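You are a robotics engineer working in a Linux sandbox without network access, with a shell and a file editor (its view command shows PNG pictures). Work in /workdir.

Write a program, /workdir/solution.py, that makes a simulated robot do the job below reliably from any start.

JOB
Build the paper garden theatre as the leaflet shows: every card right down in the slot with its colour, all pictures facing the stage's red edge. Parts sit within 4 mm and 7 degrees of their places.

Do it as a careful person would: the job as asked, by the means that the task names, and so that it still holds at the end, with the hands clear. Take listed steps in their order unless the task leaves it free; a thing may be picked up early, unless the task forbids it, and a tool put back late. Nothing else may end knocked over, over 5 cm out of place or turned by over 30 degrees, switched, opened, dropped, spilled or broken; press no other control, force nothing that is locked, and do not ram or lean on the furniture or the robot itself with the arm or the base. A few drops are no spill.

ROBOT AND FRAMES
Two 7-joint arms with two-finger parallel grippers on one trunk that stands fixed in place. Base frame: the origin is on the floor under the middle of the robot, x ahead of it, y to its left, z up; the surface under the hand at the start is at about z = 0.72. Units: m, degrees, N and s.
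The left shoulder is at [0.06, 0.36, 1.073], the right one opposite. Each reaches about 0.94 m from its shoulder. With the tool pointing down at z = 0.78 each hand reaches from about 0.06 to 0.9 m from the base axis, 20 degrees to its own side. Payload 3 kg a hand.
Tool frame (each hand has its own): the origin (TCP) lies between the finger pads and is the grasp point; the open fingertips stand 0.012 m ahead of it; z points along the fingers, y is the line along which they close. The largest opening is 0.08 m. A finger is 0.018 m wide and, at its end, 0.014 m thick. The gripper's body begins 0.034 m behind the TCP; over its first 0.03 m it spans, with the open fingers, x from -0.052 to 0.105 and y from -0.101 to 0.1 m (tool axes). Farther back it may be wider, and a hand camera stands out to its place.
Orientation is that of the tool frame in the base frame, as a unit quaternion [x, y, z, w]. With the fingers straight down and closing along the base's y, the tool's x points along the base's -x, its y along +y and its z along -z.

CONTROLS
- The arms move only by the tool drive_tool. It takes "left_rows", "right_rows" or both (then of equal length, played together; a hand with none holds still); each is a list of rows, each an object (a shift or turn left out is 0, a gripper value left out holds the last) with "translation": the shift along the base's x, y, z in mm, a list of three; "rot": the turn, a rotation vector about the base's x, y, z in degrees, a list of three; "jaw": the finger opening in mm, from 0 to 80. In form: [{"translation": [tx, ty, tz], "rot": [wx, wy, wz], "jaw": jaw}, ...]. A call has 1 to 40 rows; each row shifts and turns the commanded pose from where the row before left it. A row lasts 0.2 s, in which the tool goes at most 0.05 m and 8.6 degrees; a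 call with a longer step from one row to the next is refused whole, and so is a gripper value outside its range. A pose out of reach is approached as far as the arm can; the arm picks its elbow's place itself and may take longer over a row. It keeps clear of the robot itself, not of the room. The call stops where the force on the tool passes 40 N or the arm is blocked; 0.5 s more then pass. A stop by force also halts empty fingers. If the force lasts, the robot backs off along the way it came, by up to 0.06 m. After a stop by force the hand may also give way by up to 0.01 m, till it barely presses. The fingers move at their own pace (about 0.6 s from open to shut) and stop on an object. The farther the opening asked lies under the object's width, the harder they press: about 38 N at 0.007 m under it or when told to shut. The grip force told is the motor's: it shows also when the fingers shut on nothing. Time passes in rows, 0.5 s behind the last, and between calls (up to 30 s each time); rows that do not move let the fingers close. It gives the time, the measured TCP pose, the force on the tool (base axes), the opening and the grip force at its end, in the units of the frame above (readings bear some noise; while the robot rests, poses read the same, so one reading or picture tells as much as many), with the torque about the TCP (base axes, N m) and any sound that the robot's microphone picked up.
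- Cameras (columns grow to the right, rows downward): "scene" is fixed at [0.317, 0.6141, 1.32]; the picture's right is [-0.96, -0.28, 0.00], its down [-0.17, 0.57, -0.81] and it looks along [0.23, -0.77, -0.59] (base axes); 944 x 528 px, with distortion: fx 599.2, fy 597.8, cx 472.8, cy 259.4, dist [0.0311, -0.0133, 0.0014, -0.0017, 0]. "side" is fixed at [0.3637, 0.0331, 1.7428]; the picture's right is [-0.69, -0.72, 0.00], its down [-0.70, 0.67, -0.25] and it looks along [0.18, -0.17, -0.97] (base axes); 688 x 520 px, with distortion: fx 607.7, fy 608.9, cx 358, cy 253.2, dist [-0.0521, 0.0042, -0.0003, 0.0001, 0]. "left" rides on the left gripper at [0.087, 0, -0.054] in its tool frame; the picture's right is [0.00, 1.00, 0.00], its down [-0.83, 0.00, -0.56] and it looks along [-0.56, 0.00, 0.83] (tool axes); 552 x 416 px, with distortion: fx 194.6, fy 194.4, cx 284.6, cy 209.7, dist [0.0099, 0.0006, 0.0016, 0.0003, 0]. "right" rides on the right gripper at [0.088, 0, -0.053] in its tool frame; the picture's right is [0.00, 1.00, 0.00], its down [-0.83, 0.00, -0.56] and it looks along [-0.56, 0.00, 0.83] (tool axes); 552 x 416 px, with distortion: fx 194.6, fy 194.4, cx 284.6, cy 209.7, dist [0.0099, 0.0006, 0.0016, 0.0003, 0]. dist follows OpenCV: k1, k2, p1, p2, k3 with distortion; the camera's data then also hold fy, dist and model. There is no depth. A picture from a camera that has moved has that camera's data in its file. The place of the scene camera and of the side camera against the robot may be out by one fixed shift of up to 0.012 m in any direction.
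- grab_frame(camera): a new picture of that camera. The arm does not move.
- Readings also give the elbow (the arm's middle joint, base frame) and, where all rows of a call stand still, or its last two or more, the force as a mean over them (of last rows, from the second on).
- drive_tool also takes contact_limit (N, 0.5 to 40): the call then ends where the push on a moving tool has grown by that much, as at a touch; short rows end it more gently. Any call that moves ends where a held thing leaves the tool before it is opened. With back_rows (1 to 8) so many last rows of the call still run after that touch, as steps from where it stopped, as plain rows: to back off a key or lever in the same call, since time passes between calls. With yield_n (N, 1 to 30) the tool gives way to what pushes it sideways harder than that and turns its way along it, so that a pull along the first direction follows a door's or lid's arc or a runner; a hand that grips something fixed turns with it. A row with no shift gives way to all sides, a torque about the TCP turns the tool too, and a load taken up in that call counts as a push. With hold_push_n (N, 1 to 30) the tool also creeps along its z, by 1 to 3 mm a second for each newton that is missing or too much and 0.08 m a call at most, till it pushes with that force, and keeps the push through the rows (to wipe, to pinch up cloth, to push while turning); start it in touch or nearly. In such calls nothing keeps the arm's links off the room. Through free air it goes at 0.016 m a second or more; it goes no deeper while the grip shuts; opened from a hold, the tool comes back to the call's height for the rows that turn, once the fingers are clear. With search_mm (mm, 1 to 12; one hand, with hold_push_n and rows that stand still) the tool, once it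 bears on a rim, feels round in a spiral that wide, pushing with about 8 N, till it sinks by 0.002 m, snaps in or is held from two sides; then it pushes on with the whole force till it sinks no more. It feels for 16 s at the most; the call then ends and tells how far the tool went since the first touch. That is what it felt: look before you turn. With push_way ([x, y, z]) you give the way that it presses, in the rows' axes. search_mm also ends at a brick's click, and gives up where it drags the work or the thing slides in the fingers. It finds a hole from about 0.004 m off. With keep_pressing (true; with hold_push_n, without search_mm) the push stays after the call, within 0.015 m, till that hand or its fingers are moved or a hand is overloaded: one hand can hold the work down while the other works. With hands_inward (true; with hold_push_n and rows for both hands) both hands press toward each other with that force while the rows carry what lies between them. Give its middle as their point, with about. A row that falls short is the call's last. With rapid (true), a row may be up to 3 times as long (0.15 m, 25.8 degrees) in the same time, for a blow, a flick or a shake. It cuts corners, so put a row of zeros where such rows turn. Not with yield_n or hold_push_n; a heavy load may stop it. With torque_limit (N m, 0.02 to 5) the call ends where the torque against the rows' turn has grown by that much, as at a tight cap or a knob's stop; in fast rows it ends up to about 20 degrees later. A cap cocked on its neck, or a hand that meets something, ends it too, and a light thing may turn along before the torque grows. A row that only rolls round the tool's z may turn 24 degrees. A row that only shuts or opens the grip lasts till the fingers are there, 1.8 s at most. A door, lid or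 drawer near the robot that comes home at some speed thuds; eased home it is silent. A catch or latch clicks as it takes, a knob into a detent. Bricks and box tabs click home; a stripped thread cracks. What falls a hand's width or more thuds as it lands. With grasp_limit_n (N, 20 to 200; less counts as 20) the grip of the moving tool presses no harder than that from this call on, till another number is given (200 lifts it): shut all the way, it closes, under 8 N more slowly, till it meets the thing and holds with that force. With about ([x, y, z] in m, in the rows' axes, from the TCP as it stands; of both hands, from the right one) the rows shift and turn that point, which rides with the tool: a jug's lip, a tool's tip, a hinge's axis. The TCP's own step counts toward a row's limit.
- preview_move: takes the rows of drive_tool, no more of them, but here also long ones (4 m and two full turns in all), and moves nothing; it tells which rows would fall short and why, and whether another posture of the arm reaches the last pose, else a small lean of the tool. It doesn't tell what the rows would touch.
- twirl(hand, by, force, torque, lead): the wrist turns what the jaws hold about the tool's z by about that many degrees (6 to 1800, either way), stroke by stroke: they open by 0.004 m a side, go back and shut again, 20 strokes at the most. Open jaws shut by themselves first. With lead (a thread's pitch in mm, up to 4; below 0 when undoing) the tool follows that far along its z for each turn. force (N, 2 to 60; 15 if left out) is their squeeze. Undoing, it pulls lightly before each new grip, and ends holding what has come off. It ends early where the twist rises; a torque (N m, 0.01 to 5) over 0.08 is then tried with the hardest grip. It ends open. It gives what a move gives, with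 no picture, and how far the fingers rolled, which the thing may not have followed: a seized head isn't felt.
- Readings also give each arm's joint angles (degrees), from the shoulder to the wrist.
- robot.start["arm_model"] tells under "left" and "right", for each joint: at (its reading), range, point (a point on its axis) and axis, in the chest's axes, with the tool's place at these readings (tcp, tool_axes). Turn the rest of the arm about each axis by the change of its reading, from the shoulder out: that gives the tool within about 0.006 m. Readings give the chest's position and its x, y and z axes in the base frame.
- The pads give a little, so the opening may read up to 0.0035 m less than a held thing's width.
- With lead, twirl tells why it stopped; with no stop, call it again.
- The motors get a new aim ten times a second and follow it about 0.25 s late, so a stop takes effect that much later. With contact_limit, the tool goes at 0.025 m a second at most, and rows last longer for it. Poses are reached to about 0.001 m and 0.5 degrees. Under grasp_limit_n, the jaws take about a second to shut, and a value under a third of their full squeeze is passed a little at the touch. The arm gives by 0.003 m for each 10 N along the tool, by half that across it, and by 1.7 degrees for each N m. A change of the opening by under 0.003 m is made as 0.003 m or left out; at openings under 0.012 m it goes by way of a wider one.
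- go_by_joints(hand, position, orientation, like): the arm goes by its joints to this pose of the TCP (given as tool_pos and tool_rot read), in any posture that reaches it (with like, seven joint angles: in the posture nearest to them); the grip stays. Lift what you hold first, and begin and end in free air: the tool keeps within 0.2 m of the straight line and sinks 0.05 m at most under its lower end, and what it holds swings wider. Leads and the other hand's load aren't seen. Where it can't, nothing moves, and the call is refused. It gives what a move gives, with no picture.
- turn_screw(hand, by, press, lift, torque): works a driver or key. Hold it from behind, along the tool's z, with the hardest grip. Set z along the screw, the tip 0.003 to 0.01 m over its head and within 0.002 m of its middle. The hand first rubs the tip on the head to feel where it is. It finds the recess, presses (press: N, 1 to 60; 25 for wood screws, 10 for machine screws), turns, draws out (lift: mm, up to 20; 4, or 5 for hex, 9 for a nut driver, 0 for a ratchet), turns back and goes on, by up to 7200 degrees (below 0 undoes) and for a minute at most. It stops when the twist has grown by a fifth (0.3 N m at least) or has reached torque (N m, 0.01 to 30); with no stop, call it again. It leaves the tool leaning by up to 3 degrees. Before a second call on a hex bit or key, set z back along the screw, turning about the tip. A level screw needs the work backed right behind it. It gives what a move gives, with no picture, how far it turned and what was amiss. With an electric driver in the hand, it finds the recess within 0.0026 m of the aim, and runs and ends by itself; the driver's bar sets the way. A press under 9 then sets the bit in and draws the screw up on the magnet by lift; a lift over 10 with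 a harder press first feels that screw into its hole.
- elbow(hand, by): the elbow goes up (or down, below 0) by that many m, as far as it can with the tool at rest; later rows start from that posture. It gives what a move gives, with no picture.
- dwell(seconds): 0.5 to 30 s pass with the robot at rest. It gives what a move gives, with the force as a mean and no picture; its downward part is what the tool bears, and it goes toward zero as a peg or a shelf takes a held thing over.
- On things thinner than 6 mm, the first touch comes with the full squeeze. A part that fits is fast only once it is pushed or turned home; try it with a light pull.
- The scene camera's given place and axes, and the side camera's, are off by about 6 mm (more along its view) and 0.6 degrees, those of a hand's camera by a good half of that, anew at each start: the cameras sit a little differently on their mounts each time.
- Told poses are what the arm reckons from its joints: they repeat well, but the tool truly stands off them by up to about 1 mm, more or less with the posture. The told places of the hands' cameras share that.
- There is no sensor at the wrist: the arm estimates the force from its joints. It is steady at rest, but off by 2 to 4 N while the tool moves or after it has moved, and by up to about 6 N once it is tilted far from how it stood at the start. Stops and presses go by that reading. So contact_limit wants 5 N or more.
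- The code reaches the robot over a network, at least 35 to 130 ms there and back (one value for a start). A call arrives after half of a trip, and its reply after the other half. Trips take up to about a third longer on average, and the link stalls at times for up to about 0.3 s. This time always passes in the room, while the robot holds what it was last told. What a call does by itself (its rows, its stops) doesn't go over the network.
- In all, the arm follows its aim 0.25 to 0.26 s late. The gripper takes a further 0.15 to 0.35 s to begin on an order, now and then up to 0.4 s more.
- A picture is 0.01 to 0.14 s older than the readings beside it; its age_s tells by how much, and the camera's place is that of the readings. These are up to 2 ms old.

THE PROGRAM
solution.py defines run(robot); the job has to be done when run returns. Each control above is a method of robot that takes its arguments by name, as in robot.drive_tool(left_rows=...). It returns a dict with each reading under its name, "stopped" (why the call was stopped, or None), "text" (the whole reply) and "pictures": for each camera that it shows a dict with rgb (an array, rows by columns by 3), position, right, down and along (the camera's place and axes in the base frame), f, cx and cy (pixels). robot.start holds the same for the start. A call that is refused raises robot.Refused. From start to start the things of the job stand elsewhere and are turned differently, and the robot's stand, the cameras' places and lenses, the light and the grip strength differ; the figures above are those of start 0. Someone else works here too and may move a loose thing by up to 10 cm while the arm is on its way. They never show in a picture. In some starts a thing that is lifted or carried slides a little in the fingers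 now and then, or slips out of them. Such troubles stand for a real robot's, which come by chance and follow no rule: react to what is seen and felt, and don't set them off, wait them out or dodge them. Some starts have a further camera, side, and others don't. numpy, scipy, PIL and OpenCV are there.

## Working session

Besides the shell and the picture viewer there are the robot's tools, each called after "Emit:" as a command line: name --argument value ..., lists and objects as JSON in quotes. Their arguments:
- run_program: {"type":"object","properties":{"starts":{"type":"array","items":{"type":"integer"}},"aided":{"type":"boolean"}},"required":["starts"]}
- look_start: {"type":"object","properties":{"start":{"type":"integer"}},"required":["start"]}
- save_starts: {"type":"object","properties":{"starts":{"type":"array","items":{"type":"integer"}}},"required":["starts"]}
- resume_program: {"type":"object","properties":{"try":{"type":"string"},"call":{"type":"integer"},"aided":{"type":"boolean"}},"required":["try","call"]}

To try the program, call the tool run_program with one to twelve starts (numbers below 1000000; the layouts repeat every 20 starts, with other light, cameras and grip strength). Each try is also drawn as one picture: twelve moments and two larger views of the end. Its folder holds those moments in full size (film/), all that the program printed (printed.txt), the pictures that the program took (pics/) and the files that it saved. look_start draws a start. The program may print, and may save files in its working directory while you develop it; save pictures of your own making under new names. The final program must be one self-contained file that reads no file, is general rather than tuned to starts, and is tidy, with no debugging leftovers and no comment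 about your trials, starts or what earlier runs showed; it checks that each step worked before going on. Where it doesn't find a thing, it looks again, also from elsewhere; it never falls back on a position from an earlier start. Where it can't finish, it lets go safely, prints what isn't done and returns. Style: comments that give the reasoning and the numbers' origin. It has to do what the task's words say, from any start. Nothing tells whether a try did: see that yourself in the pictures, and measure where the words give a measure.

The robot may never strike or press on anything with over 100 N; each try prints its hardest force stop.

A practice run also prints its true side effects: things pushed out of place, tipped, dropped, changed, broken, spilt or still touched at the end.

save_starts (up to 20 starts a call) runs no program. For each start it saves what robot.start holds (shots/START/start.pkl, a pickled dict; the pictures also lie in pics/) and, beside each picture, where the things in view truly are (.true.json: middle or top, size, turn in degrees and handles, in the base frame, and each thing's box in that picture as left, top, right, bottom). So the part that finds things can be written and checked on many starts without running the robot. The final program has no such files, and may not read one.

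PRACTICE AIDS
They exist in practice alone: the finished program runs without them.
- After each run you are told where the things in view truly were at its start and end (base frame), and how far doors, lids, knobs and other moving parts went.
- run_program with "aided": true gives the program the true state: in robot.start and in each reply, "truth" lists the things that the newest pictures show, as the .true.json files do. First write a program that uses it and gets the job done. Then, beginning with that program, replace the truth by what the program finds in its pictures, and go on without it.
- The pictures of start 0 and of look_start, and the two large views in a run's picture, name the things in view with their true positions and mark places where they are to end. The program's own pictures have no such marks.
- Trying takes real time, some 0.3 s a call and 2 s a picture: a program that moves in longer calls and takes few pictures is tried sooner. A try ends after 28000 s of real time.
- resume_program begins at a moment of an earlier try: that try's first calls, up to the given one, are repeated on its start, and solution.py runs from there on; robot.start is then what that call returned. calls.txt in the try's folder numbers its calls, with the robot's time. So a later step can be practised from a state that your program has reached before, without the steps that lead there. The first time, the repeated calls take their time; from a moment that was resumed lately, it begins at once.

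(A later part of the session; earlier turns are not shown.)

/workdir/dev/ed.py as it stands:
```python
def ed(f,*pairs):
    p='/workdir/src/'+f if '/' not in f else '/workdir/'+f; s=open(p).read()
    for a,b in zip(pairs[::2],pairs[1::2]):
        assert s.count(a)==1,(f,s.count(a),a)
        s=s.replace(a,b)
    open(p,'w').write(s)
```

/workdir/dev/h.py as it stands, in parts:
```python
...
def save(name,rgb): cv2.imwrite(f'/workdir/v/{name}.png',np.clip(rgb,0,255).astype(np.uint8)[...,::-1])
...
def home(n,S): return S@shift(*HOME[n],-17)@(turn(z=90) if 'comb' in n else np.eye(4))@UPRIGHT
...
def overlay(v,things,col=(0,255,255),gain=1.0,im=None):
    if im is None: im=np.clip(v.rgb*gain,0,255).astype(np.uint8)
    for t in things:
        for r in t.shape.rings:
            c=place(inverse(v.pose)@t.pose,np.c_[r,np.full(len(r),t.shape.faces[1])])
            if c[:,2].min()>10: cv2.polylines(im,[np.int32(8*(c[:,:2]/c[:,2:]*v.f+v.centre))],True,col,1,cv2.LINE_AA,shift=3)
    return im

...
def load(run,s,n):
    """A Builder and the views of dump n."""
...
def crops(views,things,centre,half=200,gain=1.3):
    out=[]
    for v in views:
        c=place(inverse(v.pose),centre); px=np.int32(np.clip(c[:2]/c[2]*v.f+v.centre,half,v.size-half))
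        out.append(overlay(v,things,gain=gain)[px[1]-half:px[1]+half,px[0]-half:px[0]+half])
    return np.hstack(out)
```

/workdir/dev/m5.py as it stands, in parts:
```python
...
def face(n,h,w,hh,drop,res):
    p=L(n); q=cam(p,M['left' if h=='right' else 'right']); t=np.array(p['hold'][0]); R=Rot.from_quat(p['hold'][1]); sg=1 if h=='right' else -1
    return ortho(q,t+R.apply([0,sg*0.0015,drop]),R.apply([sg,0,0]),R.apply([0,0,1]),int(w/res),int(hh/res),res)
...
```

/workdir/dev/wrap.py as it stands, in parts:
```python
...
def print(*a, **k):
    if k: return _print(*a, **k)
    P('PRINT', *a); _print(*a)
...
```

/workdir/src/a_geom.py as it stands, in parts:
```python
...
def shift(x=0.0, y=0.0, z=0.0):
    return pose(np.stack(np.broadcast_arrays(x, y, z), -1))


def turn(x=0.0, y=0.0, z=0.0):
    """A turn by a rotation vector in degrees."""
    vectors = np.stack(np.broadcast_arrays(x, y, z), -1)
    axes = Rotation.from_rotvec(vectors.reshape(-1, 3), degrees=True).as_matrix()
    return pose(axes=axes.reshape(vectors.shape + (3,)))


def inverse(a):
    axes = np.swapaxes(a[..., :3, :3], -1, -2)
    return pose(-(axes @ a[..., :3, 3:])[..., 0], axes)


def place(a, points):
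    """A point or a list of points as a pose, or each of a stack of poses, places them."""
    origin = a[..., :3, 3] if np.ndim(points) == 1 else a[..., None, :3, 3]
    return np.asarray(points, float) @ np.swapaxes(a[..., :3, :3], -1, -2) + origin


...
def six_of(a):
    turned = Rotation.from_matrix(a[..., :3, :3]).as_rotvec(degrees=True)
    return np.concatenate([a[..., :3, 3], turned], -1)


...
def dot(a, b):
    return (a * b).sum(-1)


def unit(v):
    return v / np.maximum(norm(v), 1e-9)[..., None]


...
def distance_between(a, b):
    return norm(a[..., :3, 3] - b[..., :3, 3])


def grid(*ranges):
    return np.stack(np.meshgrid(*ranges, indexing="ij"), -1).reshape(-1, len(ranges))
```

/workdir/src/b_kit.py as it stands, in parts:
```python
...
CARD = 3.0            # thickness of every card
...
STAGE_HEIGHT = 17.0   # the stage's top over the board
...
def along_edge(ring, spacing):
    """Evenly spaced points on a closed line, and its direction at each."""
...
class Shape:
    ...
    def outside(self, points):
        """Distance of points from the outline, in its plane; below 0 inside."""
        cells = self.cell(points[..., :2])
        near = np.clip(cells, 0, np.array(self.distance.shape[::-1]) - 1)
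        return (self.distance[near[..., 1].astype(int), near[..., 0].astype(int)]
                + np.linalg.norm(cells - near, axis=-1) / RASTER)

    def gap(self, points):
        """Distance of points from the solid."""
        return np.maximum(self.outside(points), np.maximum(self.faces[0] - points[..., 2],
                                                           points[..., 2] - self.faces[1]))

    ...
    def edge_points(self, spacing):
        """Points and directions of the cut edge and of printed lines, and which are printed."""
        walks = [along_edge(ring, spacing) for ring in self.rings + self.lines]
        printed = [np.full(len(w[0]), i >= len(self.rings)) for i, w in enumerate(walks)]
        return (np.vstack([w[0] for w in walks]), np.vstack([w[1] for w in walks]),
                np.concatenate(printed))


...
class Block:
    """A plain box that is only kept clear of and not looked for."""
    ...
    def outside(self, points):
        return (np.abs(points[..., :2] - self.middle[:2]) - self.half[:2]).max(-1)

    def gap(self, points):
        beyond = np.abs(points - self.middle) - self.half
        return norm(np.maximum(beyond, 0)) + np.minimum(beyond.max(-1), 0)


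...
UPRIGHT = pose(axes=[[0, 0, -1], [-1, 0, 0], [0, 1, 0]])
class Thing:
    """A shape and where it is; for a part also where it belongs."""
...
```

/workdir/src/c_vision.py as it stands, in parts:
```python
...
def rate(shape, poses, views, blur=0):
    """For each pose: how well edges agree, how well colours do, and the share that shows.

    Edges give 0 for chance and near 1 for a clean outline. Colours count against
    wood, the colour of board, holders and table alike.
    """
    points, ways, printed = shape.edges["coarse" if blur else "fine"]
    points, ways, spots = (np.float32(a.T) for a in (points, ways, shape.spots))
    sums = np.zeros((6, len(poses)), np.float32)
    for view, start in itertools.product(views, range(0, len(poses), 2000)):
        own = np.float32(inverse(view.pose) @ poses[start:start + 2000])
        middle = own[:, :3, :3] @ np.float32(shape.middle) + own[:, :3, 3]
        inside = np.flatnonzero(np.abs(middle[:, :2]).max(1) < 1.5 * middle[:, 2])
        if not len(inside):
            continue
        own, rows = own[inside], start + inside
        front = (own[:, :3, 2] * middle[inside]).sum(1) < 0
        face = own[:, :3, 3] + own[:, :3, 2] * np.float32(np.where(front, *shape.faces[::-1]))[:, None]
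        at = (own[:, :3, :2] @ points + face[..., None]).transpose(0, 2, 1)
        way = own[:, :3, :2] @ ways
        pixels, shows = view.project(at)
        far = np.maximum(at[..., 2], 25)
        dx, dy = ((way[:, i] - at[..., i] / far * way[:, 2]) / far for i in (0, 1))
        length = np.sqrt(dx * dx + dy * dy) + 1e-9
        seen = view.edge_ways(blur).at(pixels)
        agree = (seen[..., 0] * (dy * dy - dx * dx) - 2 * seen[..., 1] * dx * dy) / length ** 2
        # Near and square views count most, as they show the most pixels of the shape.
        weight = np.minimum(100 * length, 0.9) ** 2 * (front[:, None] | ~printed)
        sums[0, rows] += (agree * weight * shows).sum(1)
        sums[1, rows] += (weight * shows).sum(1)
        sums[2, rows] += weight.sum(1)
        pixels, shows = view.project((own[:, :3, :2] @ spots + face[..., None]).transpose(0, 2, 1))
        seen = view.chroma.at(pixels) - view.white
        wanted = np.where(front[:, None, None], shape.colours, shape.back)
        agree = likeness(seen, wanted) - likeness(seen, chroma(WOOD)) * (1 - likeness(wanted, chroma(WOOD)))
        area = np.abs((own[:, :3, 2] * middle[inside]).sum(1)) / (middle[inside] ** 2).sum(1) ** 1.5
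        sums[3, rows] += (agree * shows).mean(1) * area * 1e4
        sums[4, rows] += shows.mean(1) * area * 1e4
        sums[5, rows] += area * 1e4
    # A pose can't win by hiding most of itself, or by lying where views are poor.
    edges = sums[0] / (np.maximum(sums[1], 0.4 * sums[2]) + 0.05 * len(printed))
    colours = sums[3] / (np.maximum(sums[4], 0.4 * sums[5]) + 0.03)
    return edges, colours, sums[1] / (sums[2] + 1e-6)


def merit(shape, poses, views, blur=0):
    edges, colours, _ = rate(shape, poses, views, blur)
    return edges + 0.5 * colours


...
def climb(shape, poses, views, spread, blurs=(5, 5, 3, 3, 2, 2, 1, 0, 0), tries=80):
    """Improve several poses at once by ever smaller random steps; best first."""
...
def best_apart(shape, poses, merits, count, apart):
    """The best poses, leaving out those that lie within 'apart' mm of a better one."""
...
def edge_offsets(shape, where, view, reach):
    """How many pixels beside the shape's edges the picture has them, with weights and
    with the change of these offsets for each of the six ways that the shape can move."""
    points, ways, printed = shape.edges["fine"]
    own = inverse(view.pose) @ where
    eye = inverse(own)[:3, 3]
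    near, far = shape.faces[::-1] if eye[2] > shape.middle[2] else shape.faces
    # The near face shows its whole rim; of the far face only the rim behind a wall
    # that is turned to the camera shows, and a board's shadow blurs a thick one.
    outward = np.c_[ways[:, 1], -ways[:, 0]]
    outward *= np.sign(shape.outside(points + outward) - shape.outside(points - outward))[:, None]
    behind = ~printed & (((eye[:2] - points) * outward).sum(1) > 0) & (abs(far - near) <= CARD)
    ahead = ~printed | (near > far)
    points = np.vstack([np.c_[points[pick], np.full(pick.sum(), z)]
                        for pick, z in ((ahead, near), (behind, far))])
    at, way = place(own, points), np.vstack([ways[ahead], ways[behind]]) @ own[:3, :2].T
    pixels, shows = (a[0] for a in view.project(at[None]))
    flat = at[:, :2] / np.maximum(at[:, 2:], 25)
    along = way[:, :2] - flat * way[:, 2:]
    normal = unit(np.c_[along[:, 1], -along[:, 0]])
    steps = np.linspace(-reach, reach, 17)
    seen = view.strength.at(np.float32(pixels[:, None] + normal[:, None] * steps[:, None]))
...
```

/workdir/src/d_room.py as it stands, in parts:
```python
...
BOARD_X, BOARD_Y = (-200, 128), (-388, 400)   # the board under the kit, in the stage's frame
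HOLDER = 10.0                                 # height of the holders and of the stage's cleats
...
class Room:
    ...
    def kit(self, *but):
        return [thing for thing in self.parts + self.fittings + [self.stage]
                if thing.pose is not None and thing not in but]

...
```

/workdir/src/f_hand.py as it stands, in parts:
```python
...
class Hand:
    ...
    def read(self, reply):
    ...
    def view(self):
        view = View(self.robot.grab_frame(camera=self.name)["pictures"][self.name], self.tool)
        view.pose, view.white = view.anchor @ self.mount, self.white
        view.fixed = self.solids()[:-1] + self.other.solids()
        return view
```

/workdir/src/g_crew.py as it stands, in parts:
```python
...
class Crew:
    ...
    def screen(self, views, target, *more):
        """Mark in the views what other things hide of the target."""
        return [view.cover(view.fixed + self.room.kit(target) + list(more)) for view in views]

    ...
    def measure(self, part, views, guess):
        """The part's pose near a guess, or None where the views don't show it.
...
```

View /workdir/v/a.png

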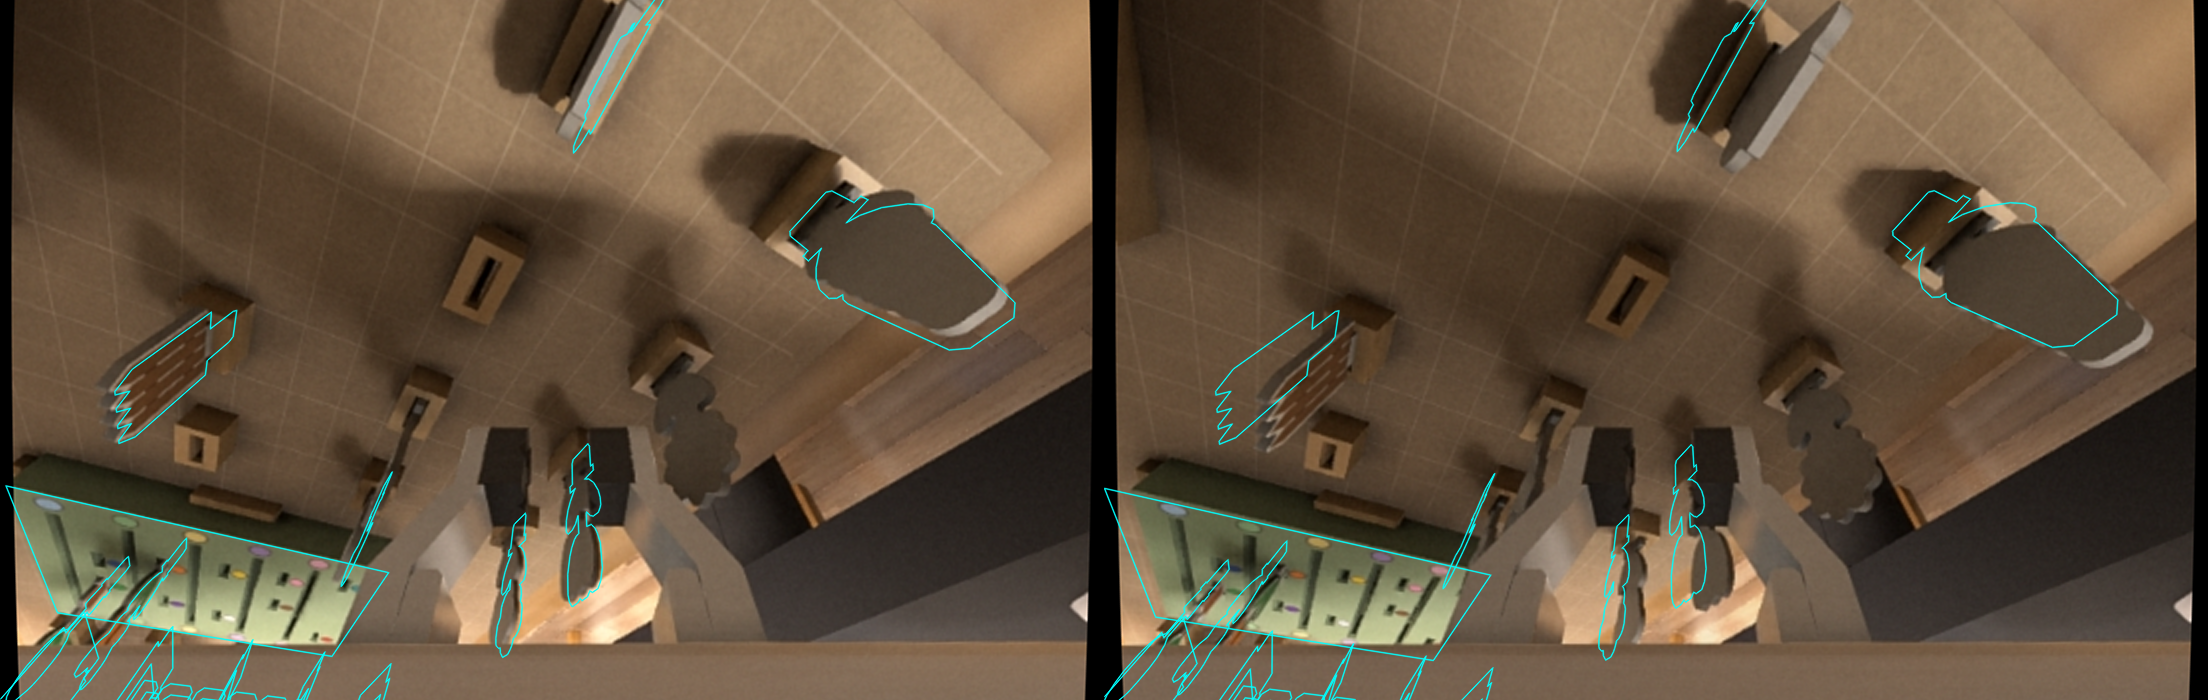

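```bash
cd /workdir; grep -h "standing" runs/017_start14/log.txt | cut -c1-420; cat > dev/t14.py <<'E'
exec(open('dev/h.py').read())
import re
# survey merits at true places against best elsewhere
for d in sorted(glob.glob('runs/01[47]_*')+glob.glob('runs/015_*')+glob.glob('runs/01[89]_*')+glob.glob('runs/02?_*')):
    run,s=int(d[5:8]),int(d.split('start')[1])
    if len(sys.argv)>1 and run<int(sys.argv[1]): continue
    ns=[int(os.path.basename(f)[1:4]) for f in sorted(glob.glob(d+'/m*_standing.pkl'))]
    B,views,_,D=load(run,s,ns[-1]); S=B.room.stage.pose
    holders=Thing("holders",Block(*BOARD_X,*BOARD_Y,0,HOLDER+2),where=S@shift(z=-STAGE_HEIGHT))
    out=[]
    for p in B.room.parts[:10]:
        B.screen(views,p,holders)
        w=home(p.name,S); best,m=climb(p.shape,[w]*3,views,np.array([1.5,.5,1.5,0,1,0]),(2,1,0,0),30)
        e,c,v=rate(p.shape,best[:1],views)
        out.append(f"{p.name[:4]} {m[0]:.2f}({c[0]:.1f},{v[0]:.1f})"+('' if p.pose is not None and distance_between(p.pose,w)<5 else '!!'))
    print(run,s,len(views),' '.join(out))
E
python3 dev/t14.py
```

```text
[66 114s 164r] standing 3 9 [('backd', [82.0, 200.0]), ('green', [-91.0, 200.0]), ('yello', [25.0, 200.0]), ('purpl', None), ('pink ', [-149.0, 201.0])]
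[66 114s 177r] standing 4 9 [('right', [-29.0, 359.0]), ('left ', [-29.0, 314.0])]
[66 114s 182r] standing 5 9 [('sign', [75.0, -290.0])]
[88 158s 221r] standing 6 19 [('backd', [82.0, 200.0]), ('green', [-91.0, 200.0]), ('yello', [25.0, 200.0]), ('purpl', [-149.0, 201.0]), ('pink ', [-33.0, 200.0])]
[88 158s 225r] standing 7 19 [('right', [-29.0, 359.0]), ('left ', [-29.0, 314.0])]
[88 158s 228r] standing 8 19 [('sign', [75.0, -290.0])]
[105 195s 295r] standing 9 6 [('bird', [-70.0, -208.0]), ('tree', [5.0, -140.0]), ('butte', [-71.0, -276.0]), ('lupin', [-145.0, -343.0]), ('tulip', [-145.0, -207.0]), ('daisy', [-157.0, 342.0]), ('water', [-71.0, -343.0]), ('toads', [-70.0, -141.0]), ('rose', [-145.0, -140.0]), ('gate', [5.0, -208.0])]
14 1 8 bird 0.88(0.5,0.5) tree 0.99(0.5,0.7) butt 0.91(0.6,0.6) lupi 0.94(0.5,0.9) tuli 0.85(0.4,0.9) dais 0.83(0.4,0.9) wate 1.03(0.6,0.7) toad 0.93(0.6,0.7) rose 0.88(0.5,0.9) gate 0.67(0.5,0.9)
14 14 6 bird 0.92(0.5,0.4) tree 1.00(0.5,0.7) butt 0.97(0.6,0.5) lupi 0.71(0.2,0.9) tuli 0.80(0.1,0.8) dais 0.80(0.2,0.9) wate 1.01(0.6,0.7) toad 0.98(0.5,0.7) rose 0.75(0.2,0.9) gate 0.72(0.5,0.9)
14 17 7 bird 0.88(0.4,0.5) tree 1.02(0.5,0.6) butt 1.01(0.7,0.5) lupi 0.94(0.5,0.9) tuli 0.86(0.4,0.8) dais 0.91(0.4,0.9) wate 1.09(0.7,0.7) toad 0.93(0.5,0.7) rose 0.91(0.5,0.9) gate 0.75(0.5,0.9)Traceback (most recent call last):
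  File "/workdir/dev/t14.py", line 8, in <module>
    B,views,_,D=load(run,s,ns[-1]); S=B.room.stage.pose
                           ~~^^^^
IndexError: list index out of range
```

```bash
cd /workdir; sed -i 's/^    B,views,_,D=load(run,s,ns\[-1\])/    if not ns: continue\n&/' dev/t14.py; python3 dev/t14.py 17; python3 - <<'E'
exec(open('dev/h.py').read())
B,views,_,D=load(17,14,9); S=B.room.stage.pose
holders=Thing("holders",Block(*BOARD_X,*BOARD_Y,0,HOLDER+2),where=S@shift(z=-STAGE_HEIGHT))
p=B.room.parts[5]
B.screen(views,p,holders)
print(rate(p.shape,np.array([p.pose,home('daisy',S)]),views), six_of(inverse(S)@p.pose))
for b in (0,1,2,4): print(b,merit(p.shape,np.array([p.pose,home('daisy',S)]),views,b))
ims=[overlay(v,[p,Thing('h',p.shape,where=home('daisy',S))])[::2,::2] for v in views]
save('a',np.vstack([np.hstack(ims[:3]),np.hstack(ims[3:6])]))
E
```

```text
17 1 8 bird 0.89(0.5,0.5) tree 1.01(0.6,0.7) butt 0.93(0.6,0.6) lupi 0.94(0.5,0.9) tuli 0.88(0.4,0.9) dais 0.82(0.4,0.9) wate 1.04(0.6,0.7) toad 0.93(0.6,0.7) rose 0.90(0.5,0.9) gate 0.67(0.5,0.9)
17 14 6 bird 0.92(0.6,0.4) tree 1.01(0.6,0.8) butt 0.98(0.6,0.5) lupi 0.78(0.3,0.9) tuli 0.75(0.0,0.8) dais 0.76(0.2,0.9)!! wate 1.04(0.6,0.7) toad 0.95(0.5,0.7) rose 0.73(0.2,0.9) gate 0.73(0.5,0.9)
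17 2 8 bird 0.87(0.5,0.8) tree 1.00(0.6,0.6) butt 0.93(0.5,0.9) lupi 0.92(0.5,0.9) tuli 0.83(0.3,0.9) dais 0.74(0.4,0.9) wate 1.02(0.6,0.9) toad 0.91(0.5,0.9) rose 0.86(0.4,0.9) gate 0.71(0.5,0.9)
17 3 8 bird 0.80(0.4,0.5) tree 0.92(0.5,0.7) butt 0.91(0.6,0.6) lupi 0.94(0.5,0.9) tuli 0.80(0.3,0.9) dais 0.77(0.4,0.9) wate 1.02(0.6,0.7) toad 0.92(0.5,0.7) rose 0.85(0.4,0.9) gate 0.67(0.5,0.9)
17 8 6 bird 0.88(0.5,0.4) tree 1.03(0.6,0.8) butt 0.98(0.6,0.5) lupi 0.82(0.3,0.9) tuli 0.82(0.1,0.9) dais 0.74(0.2,0.9) wate 1.06(0.7,0.7) toad 0.96(0.5,0.6) rose 0.75(0.2,0.9) gate 0.78(0.5,0.9)
17 9 8 bird 0.87(0.5,0.8) tree 1.03(0.6,0.8) butt 0.94(0.6,0.8) lupi 0.96(0.5,0.9) tuli 0.89(0.4,0.9) dais 0.74(0.3,0.9) wate 1.05(0.6,0.9) toad 0.92(0.5,0.9) rose 0.89(0.4,0.9) gate 0.73(0.5,0.8)
(array([0.78, 0.6 ], dtype=float32), array([-0.04,  0.22], dtype=float32), array([0.94, 0.94], dtype=float32)) [-157.33  342.22  -16.23   69.17  -69.46  -69.46]
0 [0.77 0.71]
1 [0.68 0.71]
2 [0.59 0.74]
4 [0.64 0.89]
```

View /workdir/v/a.png

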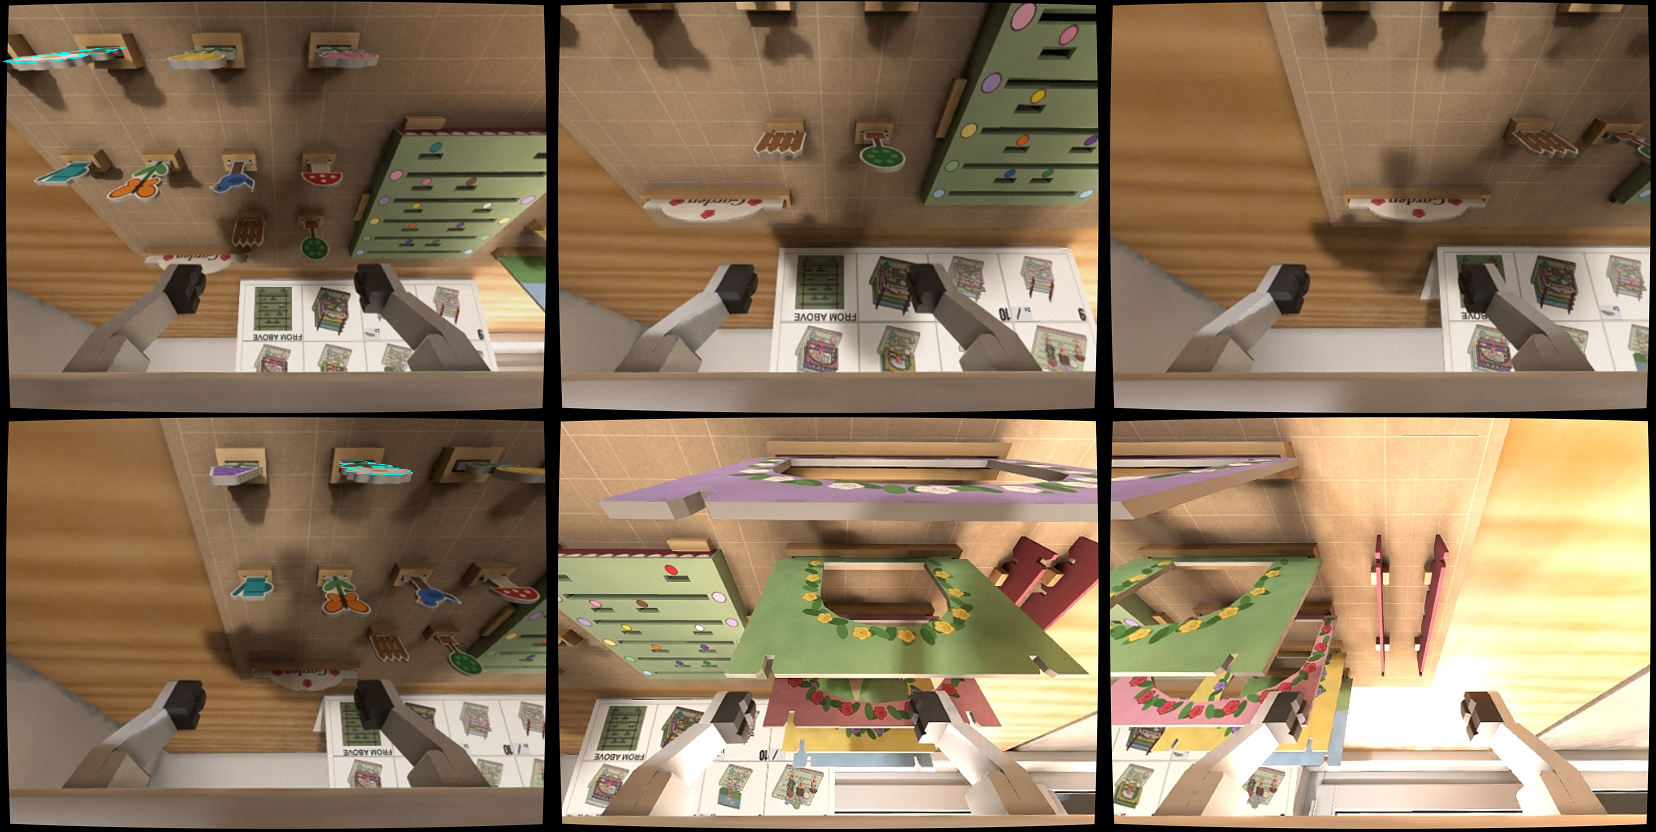

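```bash
cd /workdir; grep -A7 "route backdrop" runs/017_start3/log.txt | head -9 | cut -c1-250; echo; grep -A16 "route green" runs/017_start1/log.txt | head -19 | cut -c1-250; echo; grep -A8 "route sign" runs/017_start1/log.txt | head -10 | cut -c1-250
```

```text
[531 1004s 1340r] route backdrop right(61,97) z[-0.5 -0.9  0. ] w3 t4 T0
[539 1030s 1354r]   measure 58 backdrop [-0.9  0.3 -0.2  0.  -0.2  0. ] e0.81 c0.34 v0.81 [0.87, 0.91] err [-1.1  1.2  1.2] true yaw -90.0 tilt 0 z [0.726, 0.839]
[541 1033s 1357r]   measure 59 backdrop [ 0.  -0.1 -0.1  0.  -0.  -0. ] e0.80 c0.33 v0.82 [0.87, 0.91, 0.53] err [-1.   1.2  1.2] true yaw -90.0 tilt 0 z [0.726, 0.839]
[543 1038s 1362r] STOP right stopped in row 14 (right hand): the force on the tool changed by as much as was asked; the comm None [832.4 -44.5 849.8] [1.0, 0.1, 1.6] 0.015
[546 1042s 1368r] TROUBLE the fingers met something on their way to the backdrop
[546 1042s 1368r] route backdrop right(61,97) z[-0.5 -0.9  0. ] w3 t4 T0
[552 1052s 1375r]   measure 60 backdrop [-0.9  0.1 -0.1 -0.   0.  -0. ] e0.80 c0.34 v0.81 [0.89, 0.88] err [-0.8  1.1  1.3] true yaw -90.0 tilt 0 z [0.726, 0.839]
[555 1058s 1379r]   measure 61 backdrop [ 0.  -0.3 -0.1  0.  -0.   0. ] e0.80 c0.34 v0.82 [0.9, 0.88, 0.54] err [-0.7  1.1  1. ] true yaw -90.0 tilt 0 z [0.726, 0.839]
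[557 1063s 1383r] STOP right stopped in row 13 (right hand): the force on the tool changed by as much as was asked; the comm None [832.9 -43.9 850.2] [1.8, -0.5, 0.8] 0.015

[498 853s 1235r] route green arch left(-46,109) z[ 0.2 -1.   0. ] w3 t0 T0
[504 866s 1243r]   measure 57 green arch [ 1.4 -1.3 -0.3  0.   0.  -0. ] e0.69 c0.56 v0.79 [0.93, 0.84] err [0.5 0.4 1.3] true yaw -90.0 tilt 0 z [0.726, 0.839]
[506 868s 1246r]   measure 58 green arch [ 0.   0.   0.1 -0.  -0.   0. ] e0.72 c0.56 v0.80 [0.92, 0.85, 0.63] err [0.3 0.4 1.3] true yaw -90.0 tilt 0 z [0.726, 0.839]
[513 883s 1261r]   lift [ 1.   0.7 -1. ] [ 0.8  1.6 -1. ]
[513 883s 1261r]   took green arch jaw 2.6 [-0.5  0.   0.2 -0.  -0.1  0. ] [18.0, 28.5, -7.1, 112.6, 21.4, 38.7, -94.8] err [-0.2  0.5  0.4] true yaw -90.0 tilt 0 z [0.751, 0.864]
[517 889s 1278r]   register 59 True [758.88, -21.12, 743.89, 0.06, 0.07, 0.05] e0.65
[522 896s 1296r] STOP left stopped in row 4 (left hand): the force on the tool changed by as much as was asked; the comman None [789.4  23.9 851.7] [2.2, 1.2, 0.2] 0.0026
[522 896s 1296r]   sink 11.9 [ 0.4 -0.2] [2.2, 1.2, 0.2] err [ 0.6 -1.3  3.3] true yaw -90.0 tilt 3 z [0.735, 0.857]
[530 910s 1325r] TROUBLE the right hand doesn't get there
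[535 919s 1347r] STOP left stopped in row 4 (left hand): the force on the tool changed by as much as was asked; the comman None [667.  223.1 846.6] [1.0, 0.3, 0.2] 0.0026
[535 919s 1347r]   sink 11.0 [ 0.5 -0.6] [1.0, 0.3, 0.2] err [-0.1 -1.8  3. ] true yaw -90.0 tilt 4 z [0.73, 0.852]
[537 922s 1353r] route green arch right(46,109) z[-0.2 -1.   0. ] w3 t0 T0
[548 943s 1365r]   measure 60 green arch [-6.3 -4.3  0.9  0.1 -0.  -5.4] e0.76 c0.51 v0.90 [0.96, 0.9] err [-0.2  0.1  0.5] true yaw -90.0 tilt 6 z [0.725, 0.852]
[548 943s 1365r] route green arch right(38,109) z[ 0. -1.  0.] w3 t0 T0
[550 946s 1368r]   measure 61 green arch [ 0.   0.  -0.4  0.2  0.  -0. ] e0.76 c0.51 v0.90 [0.96, 0.91, 0.56] err [0.1 0.1 0.5] true yaw -90.0 tilt 6 z [0.725, 0.852]
[557 960s 1379r]   lift [-0.5  1.  -0.2] [-1.5  3.1 -1.6]
[557 960s 1379r]   took green arch jaw 2.2 [-0.1  0.  -0.7  0.   0.1  0. ] [53.3, 59.3, -25.0, 62.1, 29.8, 60.7, -64.5] err [0.3 0.4 0.7] true yaw -90.0 tilt 6 z [0.749, 0.876]
[558 962s 1381r] STOP right stopped in row 4 (right hand): the held thing left the tool; the commanded pose is now the meas None [666.2 136.  944.6] [-0.3, 1.3, -0.2] 0.0
[558 962s 1381r] TROUBLE the green arch slipped out of the right hand

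[773 1345s 1810r] route sign right(0,34) z[ 0. -1.  0.] w3 t0 T0
[780 1365s 1821r]   measure 84 sign [-0.8 -1.1  1.3 -6.7  1.   0.1] e0.60 c0.40 v0.57 [0.68, 0.76] 
[780 1365s 1822r] route sign right(0,40) z[ 0. -1.  0.] w3 t3 T0
[782 1368s 1824r]   measure 85 sign [ 0.2  0.1  0.7 -0.7 -0.8  0.7] e0.56 c0.40 v0.59 [0.64, 0.71, 0.53] 
[791 1386s 1854r] STOP right stopped in row 7 (right hand): the force on the tool changed by as much as was asked; the comma None [ 837.9 -312.5  770.7] [-3.3, 1.7, -6.2] 0.0022
[791 1386s 1854r]   sink 3.9 [ 0.9 -1.2] [-3.3, 1.7, -6.2] 
[793 1389s 1858r]   lift [-3.3  1.   1.4] [-1.2  1.8 -0.8]
[793 1389s 1858r] TROUBLE the sign sticks
[793 1389s 1859r] route sign right(-12,34) z[ 0. -1.  0.] w3 t2 T0
[798 1396s 1864r]   measure 86 sign [ 1.  -3.7 -1.2 -1.6  0.6 -0.6] e0.57 c0.39 v0.58 [0.72, 0.67] 
```

```bash
cd /workdir; python3 - <<'E'
exec(open('dev/ed.py').read())
ed('c_vision.py','''        # Near and square views count most, as they show the most pixels of the shape.
        weight = np.minimum(100 * length, 0.9) ** 2 * (front[:, None] | ~printed)
''','''        # Near and square views count most, as they show the most pixels of the shape.
        # Seen edge on, any shape is a line, and any line fits it.
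        square = np.abs((own[:, :3, 2] * unit(middle[inside])).sum(1))
        weight = (np.minimum(100 * length, 0.9) ** 2 * (front[:, None] | ~printed)
                  * np.minimum(0.1 + 3 * square, 1)[:, None])
''','''        area = np.abs((own[:, :3, 2] * middle[inside]).sum(1)) / (middle[inside] ** 2).sum(1) ** 1.5
''','''        area = square / (middle[inside] ** 2).sum(1)
''')
E
cat > dev/t14.py <<'E'
exec(open('dev/h.py').read())
# survey merits at true places against best elsewhere
for a in sys.argv[1:]:
    run,s=map(int,a.split(':')); d=f'runs/{run:03d}_start{s}'
    ns=[int(os.path.basename(f)[1:4]) for f in sorted(glob.glob(d+'/m*_standing.pkl'))]
    B,views,_,D=load(run,s,ns[-1]); S=B.room.stage.pose
    for p in B.room.parts: p.pose=home(p.name,S)
    holders=Thing("holders",Block(*BOARD_X,*BOARD_Y,0,HOLDER+2),where=S@shift(z=-STAGE_HEIGHT))
    x, y, yaw = grid(np.arange(*BOARD_X, 5), np.arange(*BOARD_Y, 5), [0, 90]).T
    places = S @ shift(x, y, -STAGE_HEIGHT) @ turn(z=yaw) @ UPRIGHT
    feet = place(places, (0, HOLDER / 2, 0))
    places = places[np.min([thing.shape.gap(place(inverse(thing.pose), feet)) for thing in B.room.kit()], 0) > 15]
    out=[]
    for p in B.room.parts[:10]:
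        B.screen(views,p,holders)
        w=home(p.name,S); best,m=climb(p.shape,[w]*3,views,np.array([1.5,.5,1.5,0,1,0]),(2,1,0,0),30)
        f=climb(p.shape,best_apart(p.shape,places,merit(p.shape,places,views,4),8,15),views,np.array([3,.5,3,0,2,0]),(4,3,2,1,0,0),30)
        out.append(f"{p.name[:4]} {m[0]:.2f}/{f[1][0]:.2f}")
    print(run,s,len(views),' '.join(out))
E
python3 dev/t14.py 17:14 17:8 17:1 17:9
```

```text
17 14 6 bird 0.92/0.44 tree 1.01/0.42 butt 0.98/0.45 lupi 0.66/0.39 tuli 0.68/0.43 dais 0.70/0.46 wate 1.04/0.53 toad 0.95/0.49 rose 0.63/0.44 gate 0.73/0.45
17 8 6 bird 0.88/0.30 tree 1.03/0.27 butt 0.98/0.32 lupi 0.73/0.32 tuli 0.77/0.33 dais 0.71/0.26 wate 1.06/0.40 toad 0.96/0.48 rose 0.68/0.23 gate 0.78/0.45
17 1 8 bird 0.89/0.32 tree 1.02/0.33 butt 0.93/0.28 lupi 0.93/0.31 tuli 0.84/0.28 dais 0.75/0.29 wate 1.04/0.31 toad 0.93/0.46 rose 0.88/0.28 gate 0.67/0.46
17 9 8 bird 0.85/0.35 tree 1.03/0.26 butt 0.94/0.30 lupi 0.95/0.29 tuli 0.86/0.23 dais 0.71/0.36 wate 1.05/0.29 toad 0.92/0.48 rose 0.87/0.29 gate 0.73/0.45
```

```bash
cd /workdir; grep -h "measure.* sign" runs/01[47]_start*/log.txt | cut -c1-170 | head -24; python3 - <<'E'
exec(open('dev/h.py').read())
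B,views,part,D=load(17,1,85)
print([t['name'] for t in D['truth']])
part.pose=D['out']
print(six_of(inverse(home('sign',B.room.stage.pose))@part.pose))
save('a',crops(views,[part],place(part.pose,part.shape.middle),half=260,gain=1.2))
E
```

```text
[780 1365s 1821r]   measure 84 sign [-0.8 -1.1  1.3 -6.7  1.   0.1] e0.60 c0.40 v0.57 [0.68, 0.76] 
[782 1368s 1824r]   measure 85 sign [ 0.2  0.1  0.7 -0.7 -0.8  0.7] e0.56 c0.40 v0.59 [0.64, 0.71, 0.53] 
[798 1396s 1864r]   measure 86 sign [ 1.  -3.7 -1.2 -1.6  0.6 -0.6] e0.57 c0.39 v0.58 [0.72, 0.67] 
[801 1402s 1869r]   measure 87 sign [ 0.7 -0.6 -2.1  2.2 -0.  -0. ] e0.64 c0.37 v0.57 [0.66, 0.64, 0.72] 
[823 1436s 1907r]   measure 89 sign [ 1.8  2.9 -8.9 25.1 -0.1 -0. ] e0.63 c0.26 v1.00 [0.78, 0.61] 
[828 1444s 1913r]   measure 90 sign [0.8 1.8 1.6 8.6 0.  0.1] e0.44 c0.19 v0.99 [0.71, 0.36] 
[830 1447s 1915r]   measure 91 sign [ 0.2 -0.3 -0.3 -0.7  0.  -0.2] e0.51 c0.19 v0.99 [0.67, 0.37, 0.66] 
[841 1466s 1927r]   measure 92 sign [-1.4  0.9 -0.6  3.1 -0.1  0.2] e0.40 c0.16 v1.00 [0.38, 0.58] 
[848 1480s 1936r]   measure 93 sign NONE e0.28 c0.23 v1.00 [0.4, 0.36] 
[1067 2234s 2628r]   measure 115 sign [-8.9  2.4 -2.  25.8 -1.1 -3.9] e0.50 c0.01 v0.60 [0.74, 0.17] 
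[1069 2237s 2631r]   measure 116 sign [ 1.1 -0.2  0.   0.3  0.   0.2] e0.62 c0.01 v0.60 [0.75, 0.18, 0.71] 
[1082 2261s 2645r]   measure 117 sign NONE e0.10 c-0.06 v0.59 [-0.05, 0.15] 
[1098 2298s 2679r]   measure 118 sign [-0.7 -5.1 -1.1  0.5  2.4 -0.2] e0.40 c0.26 v0.86 [0.55, 0.48, 0.45, 0.37, 0.39, 0.47] 
[1106 2314s 2688r]   measure 119 sign [-4.3  0.1  3.8 -0.  -3.1  0. ] e0.52 c0.24 v0.98 [0.49, 0.73] 
[1108 2318s 2691r]   measure 120 sign [ 1.3 -0.2 -0.6  0.   0.2  0. ] e0.54 c0.20 v0.83 [0.49, 0.56, 0.64] 
[1118 2336s 2706r]   measure 121 sign [  5.8  -1.2  15.3 -19.2   4.8   4.2] e0.51 c0.40 v0.80 [0.57, 0.67] 
[1121 2342s 2711r]   measure 122 sign [-6.8  4.2 -4.2  0.2 -4.4 -6.2] e0.52 c0.43 v0.79 [0.58, 0.69, 0.42] 
[738 1307s 1682r]   measure 87 sign [-0.7 -0.   3.8  0.   0.5  0. ] e0.61 c0.48 v0.61 [0.65, 0.91] 
[740 1310s 1685r]   measure 88 sign [ 0.  -0.  -0.1  0.  -0.  -0. ] e0.66 c0.48 v0.60 [0.64, 0.92, 0.7] 
[763 1348s 1738r]   measure 90 sign [-0.  -1.6  0.3 -4.9  0.   0. ] e0.73 c0.52 v0.95 [0.96, 0.91] 
[790 1462s 1817r]   measure 89 sign [-0.4 -0.9  1.5 -6.3  0.8  0. ] e0.56 c0.45 v0.59 [0.61, 0.8] 
[792 1465s 1820r]   measure 90 sign [ 0.9 -0.  -4.2  6.3  0.  -0. ] e0.64 c0.40 v0.58 [0.56, 0.71, 0.75] 
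[808 1494s 1867r]   measure 91 sign [-0.7 -3.   0.2 -3.6 -0.1 -0.6] e0.62 c0.49 v0.56 [0.75, 0.82] 
[811 1499s 1870r]   measure 92 sign [-0.   0.  -0.1  0.   0.   0. ] e0.69 c0.49 v0.57 [0.76, 0.8, 0.75] 
['card rose', 'card tulip', 'card daisy', 'card lupin', 'card toadstool', 'card bird', 'card butterfly', 'card watering can', 'card clipped tree', 'card gate', 'card backdrop', 'card arch', 'card arch', 'card arch', 'card arch', 'card comb']
[ 0.53 -1.1   0.26 -7.43 -0.73  0.76]
```

View /workdir/v/a.png

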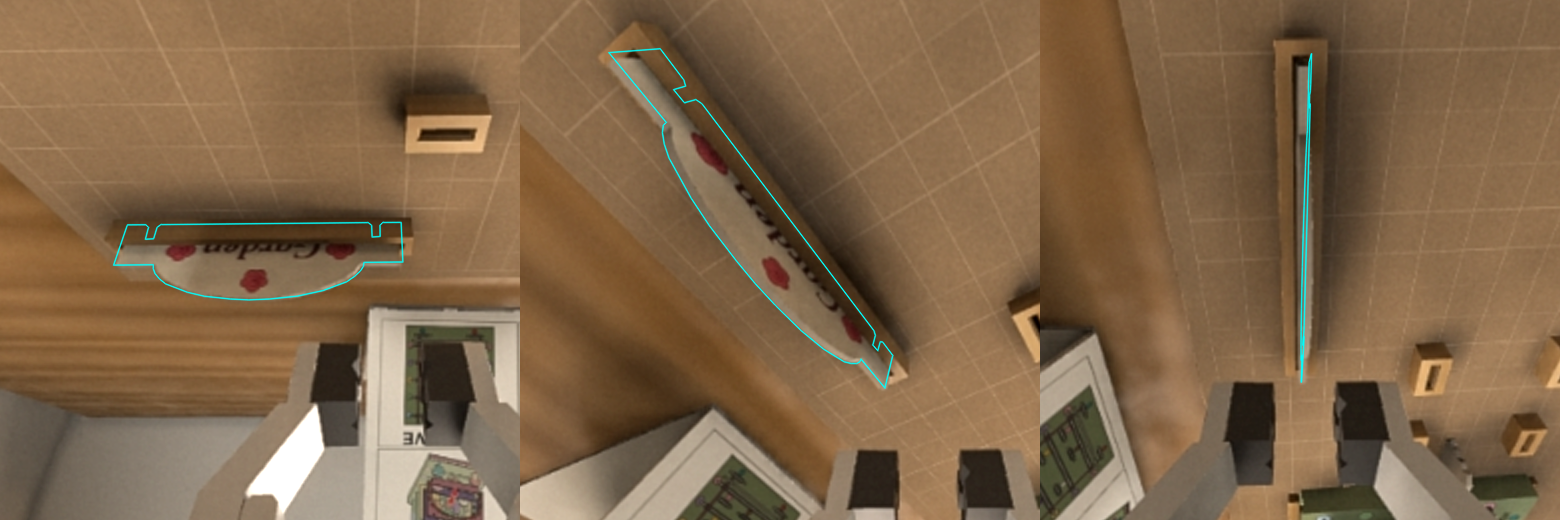

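```bash
cd /workdir; cat dev/t13.py; python3 - <<'E'
exec(open('dev/ed.py').read())
ed('b_kit.py','''        """Points and directions of the cut edge and of printed lines, and which are printed."""
        walks = [along_edge(ring, spacing) for ring in self.rings + self.lines]
        printed = [np.full(len(w[0]), i >= len(self.rings)) for i, w in enumerate(walks)]
        return (np.vstack([w[0] for w in walks]), np.vstack([w[1] for w in walks]),
                np.concatenate(printed))
''','''        """Points and directions of the cut edge and of printed lines, which of them are
        printed, and the way that a card's cut wall faces there."""
        walks = [along_edge(ring, spacing) for ring in self.rings + self.lines]
        points, ways = (np.vstack(a) for a in zip(*walks))
        printed = np.concatenate([np.full(len(w[0]), i >= len(self.rings)) for i, w in enumerate(walks)])
        walls = np.c_[ways[:, 1], -ways[:, 0]]
        walls *= np.sign(self.outside(points + walls) - self.outside(points - walls))[:, None]
        # The foot of a thick plate is blurred by its shadow.
        return points, ways, printed, walls * ~printed[:, None] * (np.ptp(self.faces) <= CARD)
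''')
ed('c_vision.py','''    points, ways, printed = shape.edges["coarse" if blur else "fine"]
    points, ways, spots = (np.float32(a.T) for a in (points, ways, shape.spots))
''','''    points, ways, printed, walls = shape.edges["coarse" if blur else "fine"]
    points, ways, walls, spots = (np.float32(a.T) for a in (points, ways, walls, shape.spots))
''','''        at = (own[:, :3, :2] @ points + face[..., None]).transpose(0, 2, 1)
''','''        # Behind a wall that is turned to the camera, the far face's rim is the outline.
        eye = -(face[:, None] @ own[:, :3, :2])[:, 0]
        behind = (eye @ walls > (points * walls).sum(0)) * np.float32(np.where(front, -CARD, CARD))[:, None]
        at = (own[:, :3, :2] @ points + face[..., None] + own[:, :3, 2:3] * behind[:, None]).transpose(0, 2, 1)
''','''    points, ways, printed = shape.edges["fine"]
    own = inverse(view.pose) @ where''','''    points, ways, printed, walls = shape.edges["fine"]
    own = inverse(view.pose) @ where''','''    # The near face shows its whole rim; of the far face only the rim behind a wall
    # that is turned to the camera shows, and a board's shadow blurs a thick one.
    outward = np.c_[ways[:, 1], -ways[:, 0]]
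    outward *= np.sign(shape.outside(points + outward) - shape.outside(points - outward))[:, None]
    behind = ~printed & (((eye[:2] - points) * outward).sum(1) > 0) & (abs(far - near) <= CARD)
    ahead = ~printed | (near > far)
''','''    # The near face shows its whole rim, the far face what lies behind a wall in view.
    behind, ahead = dot(eye[:2] - points, walls) > 0, ~printed | (near > far)
''')
E
cat > dev/t15.py <<'E'
exec(open('dev/h.py').read())
for run,s,n in [(17,1,84),(17,1,85),(17,2,87),(17,2,88),(17,3,89),(17,3,90)]:
    B,views,part,D=load(run,s,n); h=home('sign',B.room.stage.pose)
    out=B.measure(part,views,h@shift(1,1,-1.5))
    print(run,s,n,six_of(inverse(h)@D['out']),six_of(inverse(h)@out),merit(part.shape,np.array([out,h]),views,1))
E
python3 dev/t15.py
```

```text
exec(open('dev/h.py').read())
import re
run=int(sys.argv[1]); res=[]
for s in map(int,sys.argv[2:]):
    for l in open(f'runs/{run:03d}_start{s}/log.txt'):
        m=re.search(r'measure (\d+) ([a-z ]+) \[.*err \[(.*?)\] true yaw ([\d.-]+) tilt (\d+)',l)
        if not m: continue
        B,views,part,D=load(run,s,int(m[1])); old=np.array(m[3].split(),float); tr=place(D['out'],part.shape.middle)-old
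        if norm(old)>50: continue
        t=time.time(); w=B.measure(part,views,D['guess']); t=time.time()-t
        if w is None: print(s,m[1],part.name,'NONE'); continue
        e=place(w,part.shape.middle)-tr; res.append(np.r_[old,e,t]); mm=merit(part.shape,w[None],views,1)[0]
        if np.abs(e).max()>1.4 or mm<.65: print(s,m[1],part.name,old,e,m[5],round(mm,2),six_of(inverse(D['guess'])@w)[3:])
res=np.array(res); print(len(res),np.sqrt((res**2).mean(0)),np.abs(res).max(0))
17 1 84 [ 0.33 -1.31 -0.4  -6.74  0.   -0.  ] [-0.65 -0.41 -1.37  0.    0.    0.  ] [0.86 0.62]
17 1 85 [ 0.53 -1.1   0.26 -7.43 -0.73  0.76] [-0.61 -0.51 -1.49  0.    0.01  0.  ] [0.89 0.63]
17 2 87 [-1.59 -0.26 -0.47  0.    0.    0.  ] [-1.61 -0.24 -0.47  0.    0.    0.  ] [0.9  0.85]
17 2 88 [-1.58 -0.27 -0.53  0.   -0.    0.  ] [-1.59 -0.25 -0.52  0.   -0.    0.  ] [0.92 0.87]
17 3 89 [-1.16 -0.14  0.11 -6.31  0.    0.  ] [-2.08  0.72 -0.54  0.    0.    0.  ] [0.84 0.63]
17 3 90 [-0.28 -0.63 -4.11 -0.    0.01  0.  ] [-1.87  0.26 -0.93  0.    0.    0.  ] [0.87 0.66]
```

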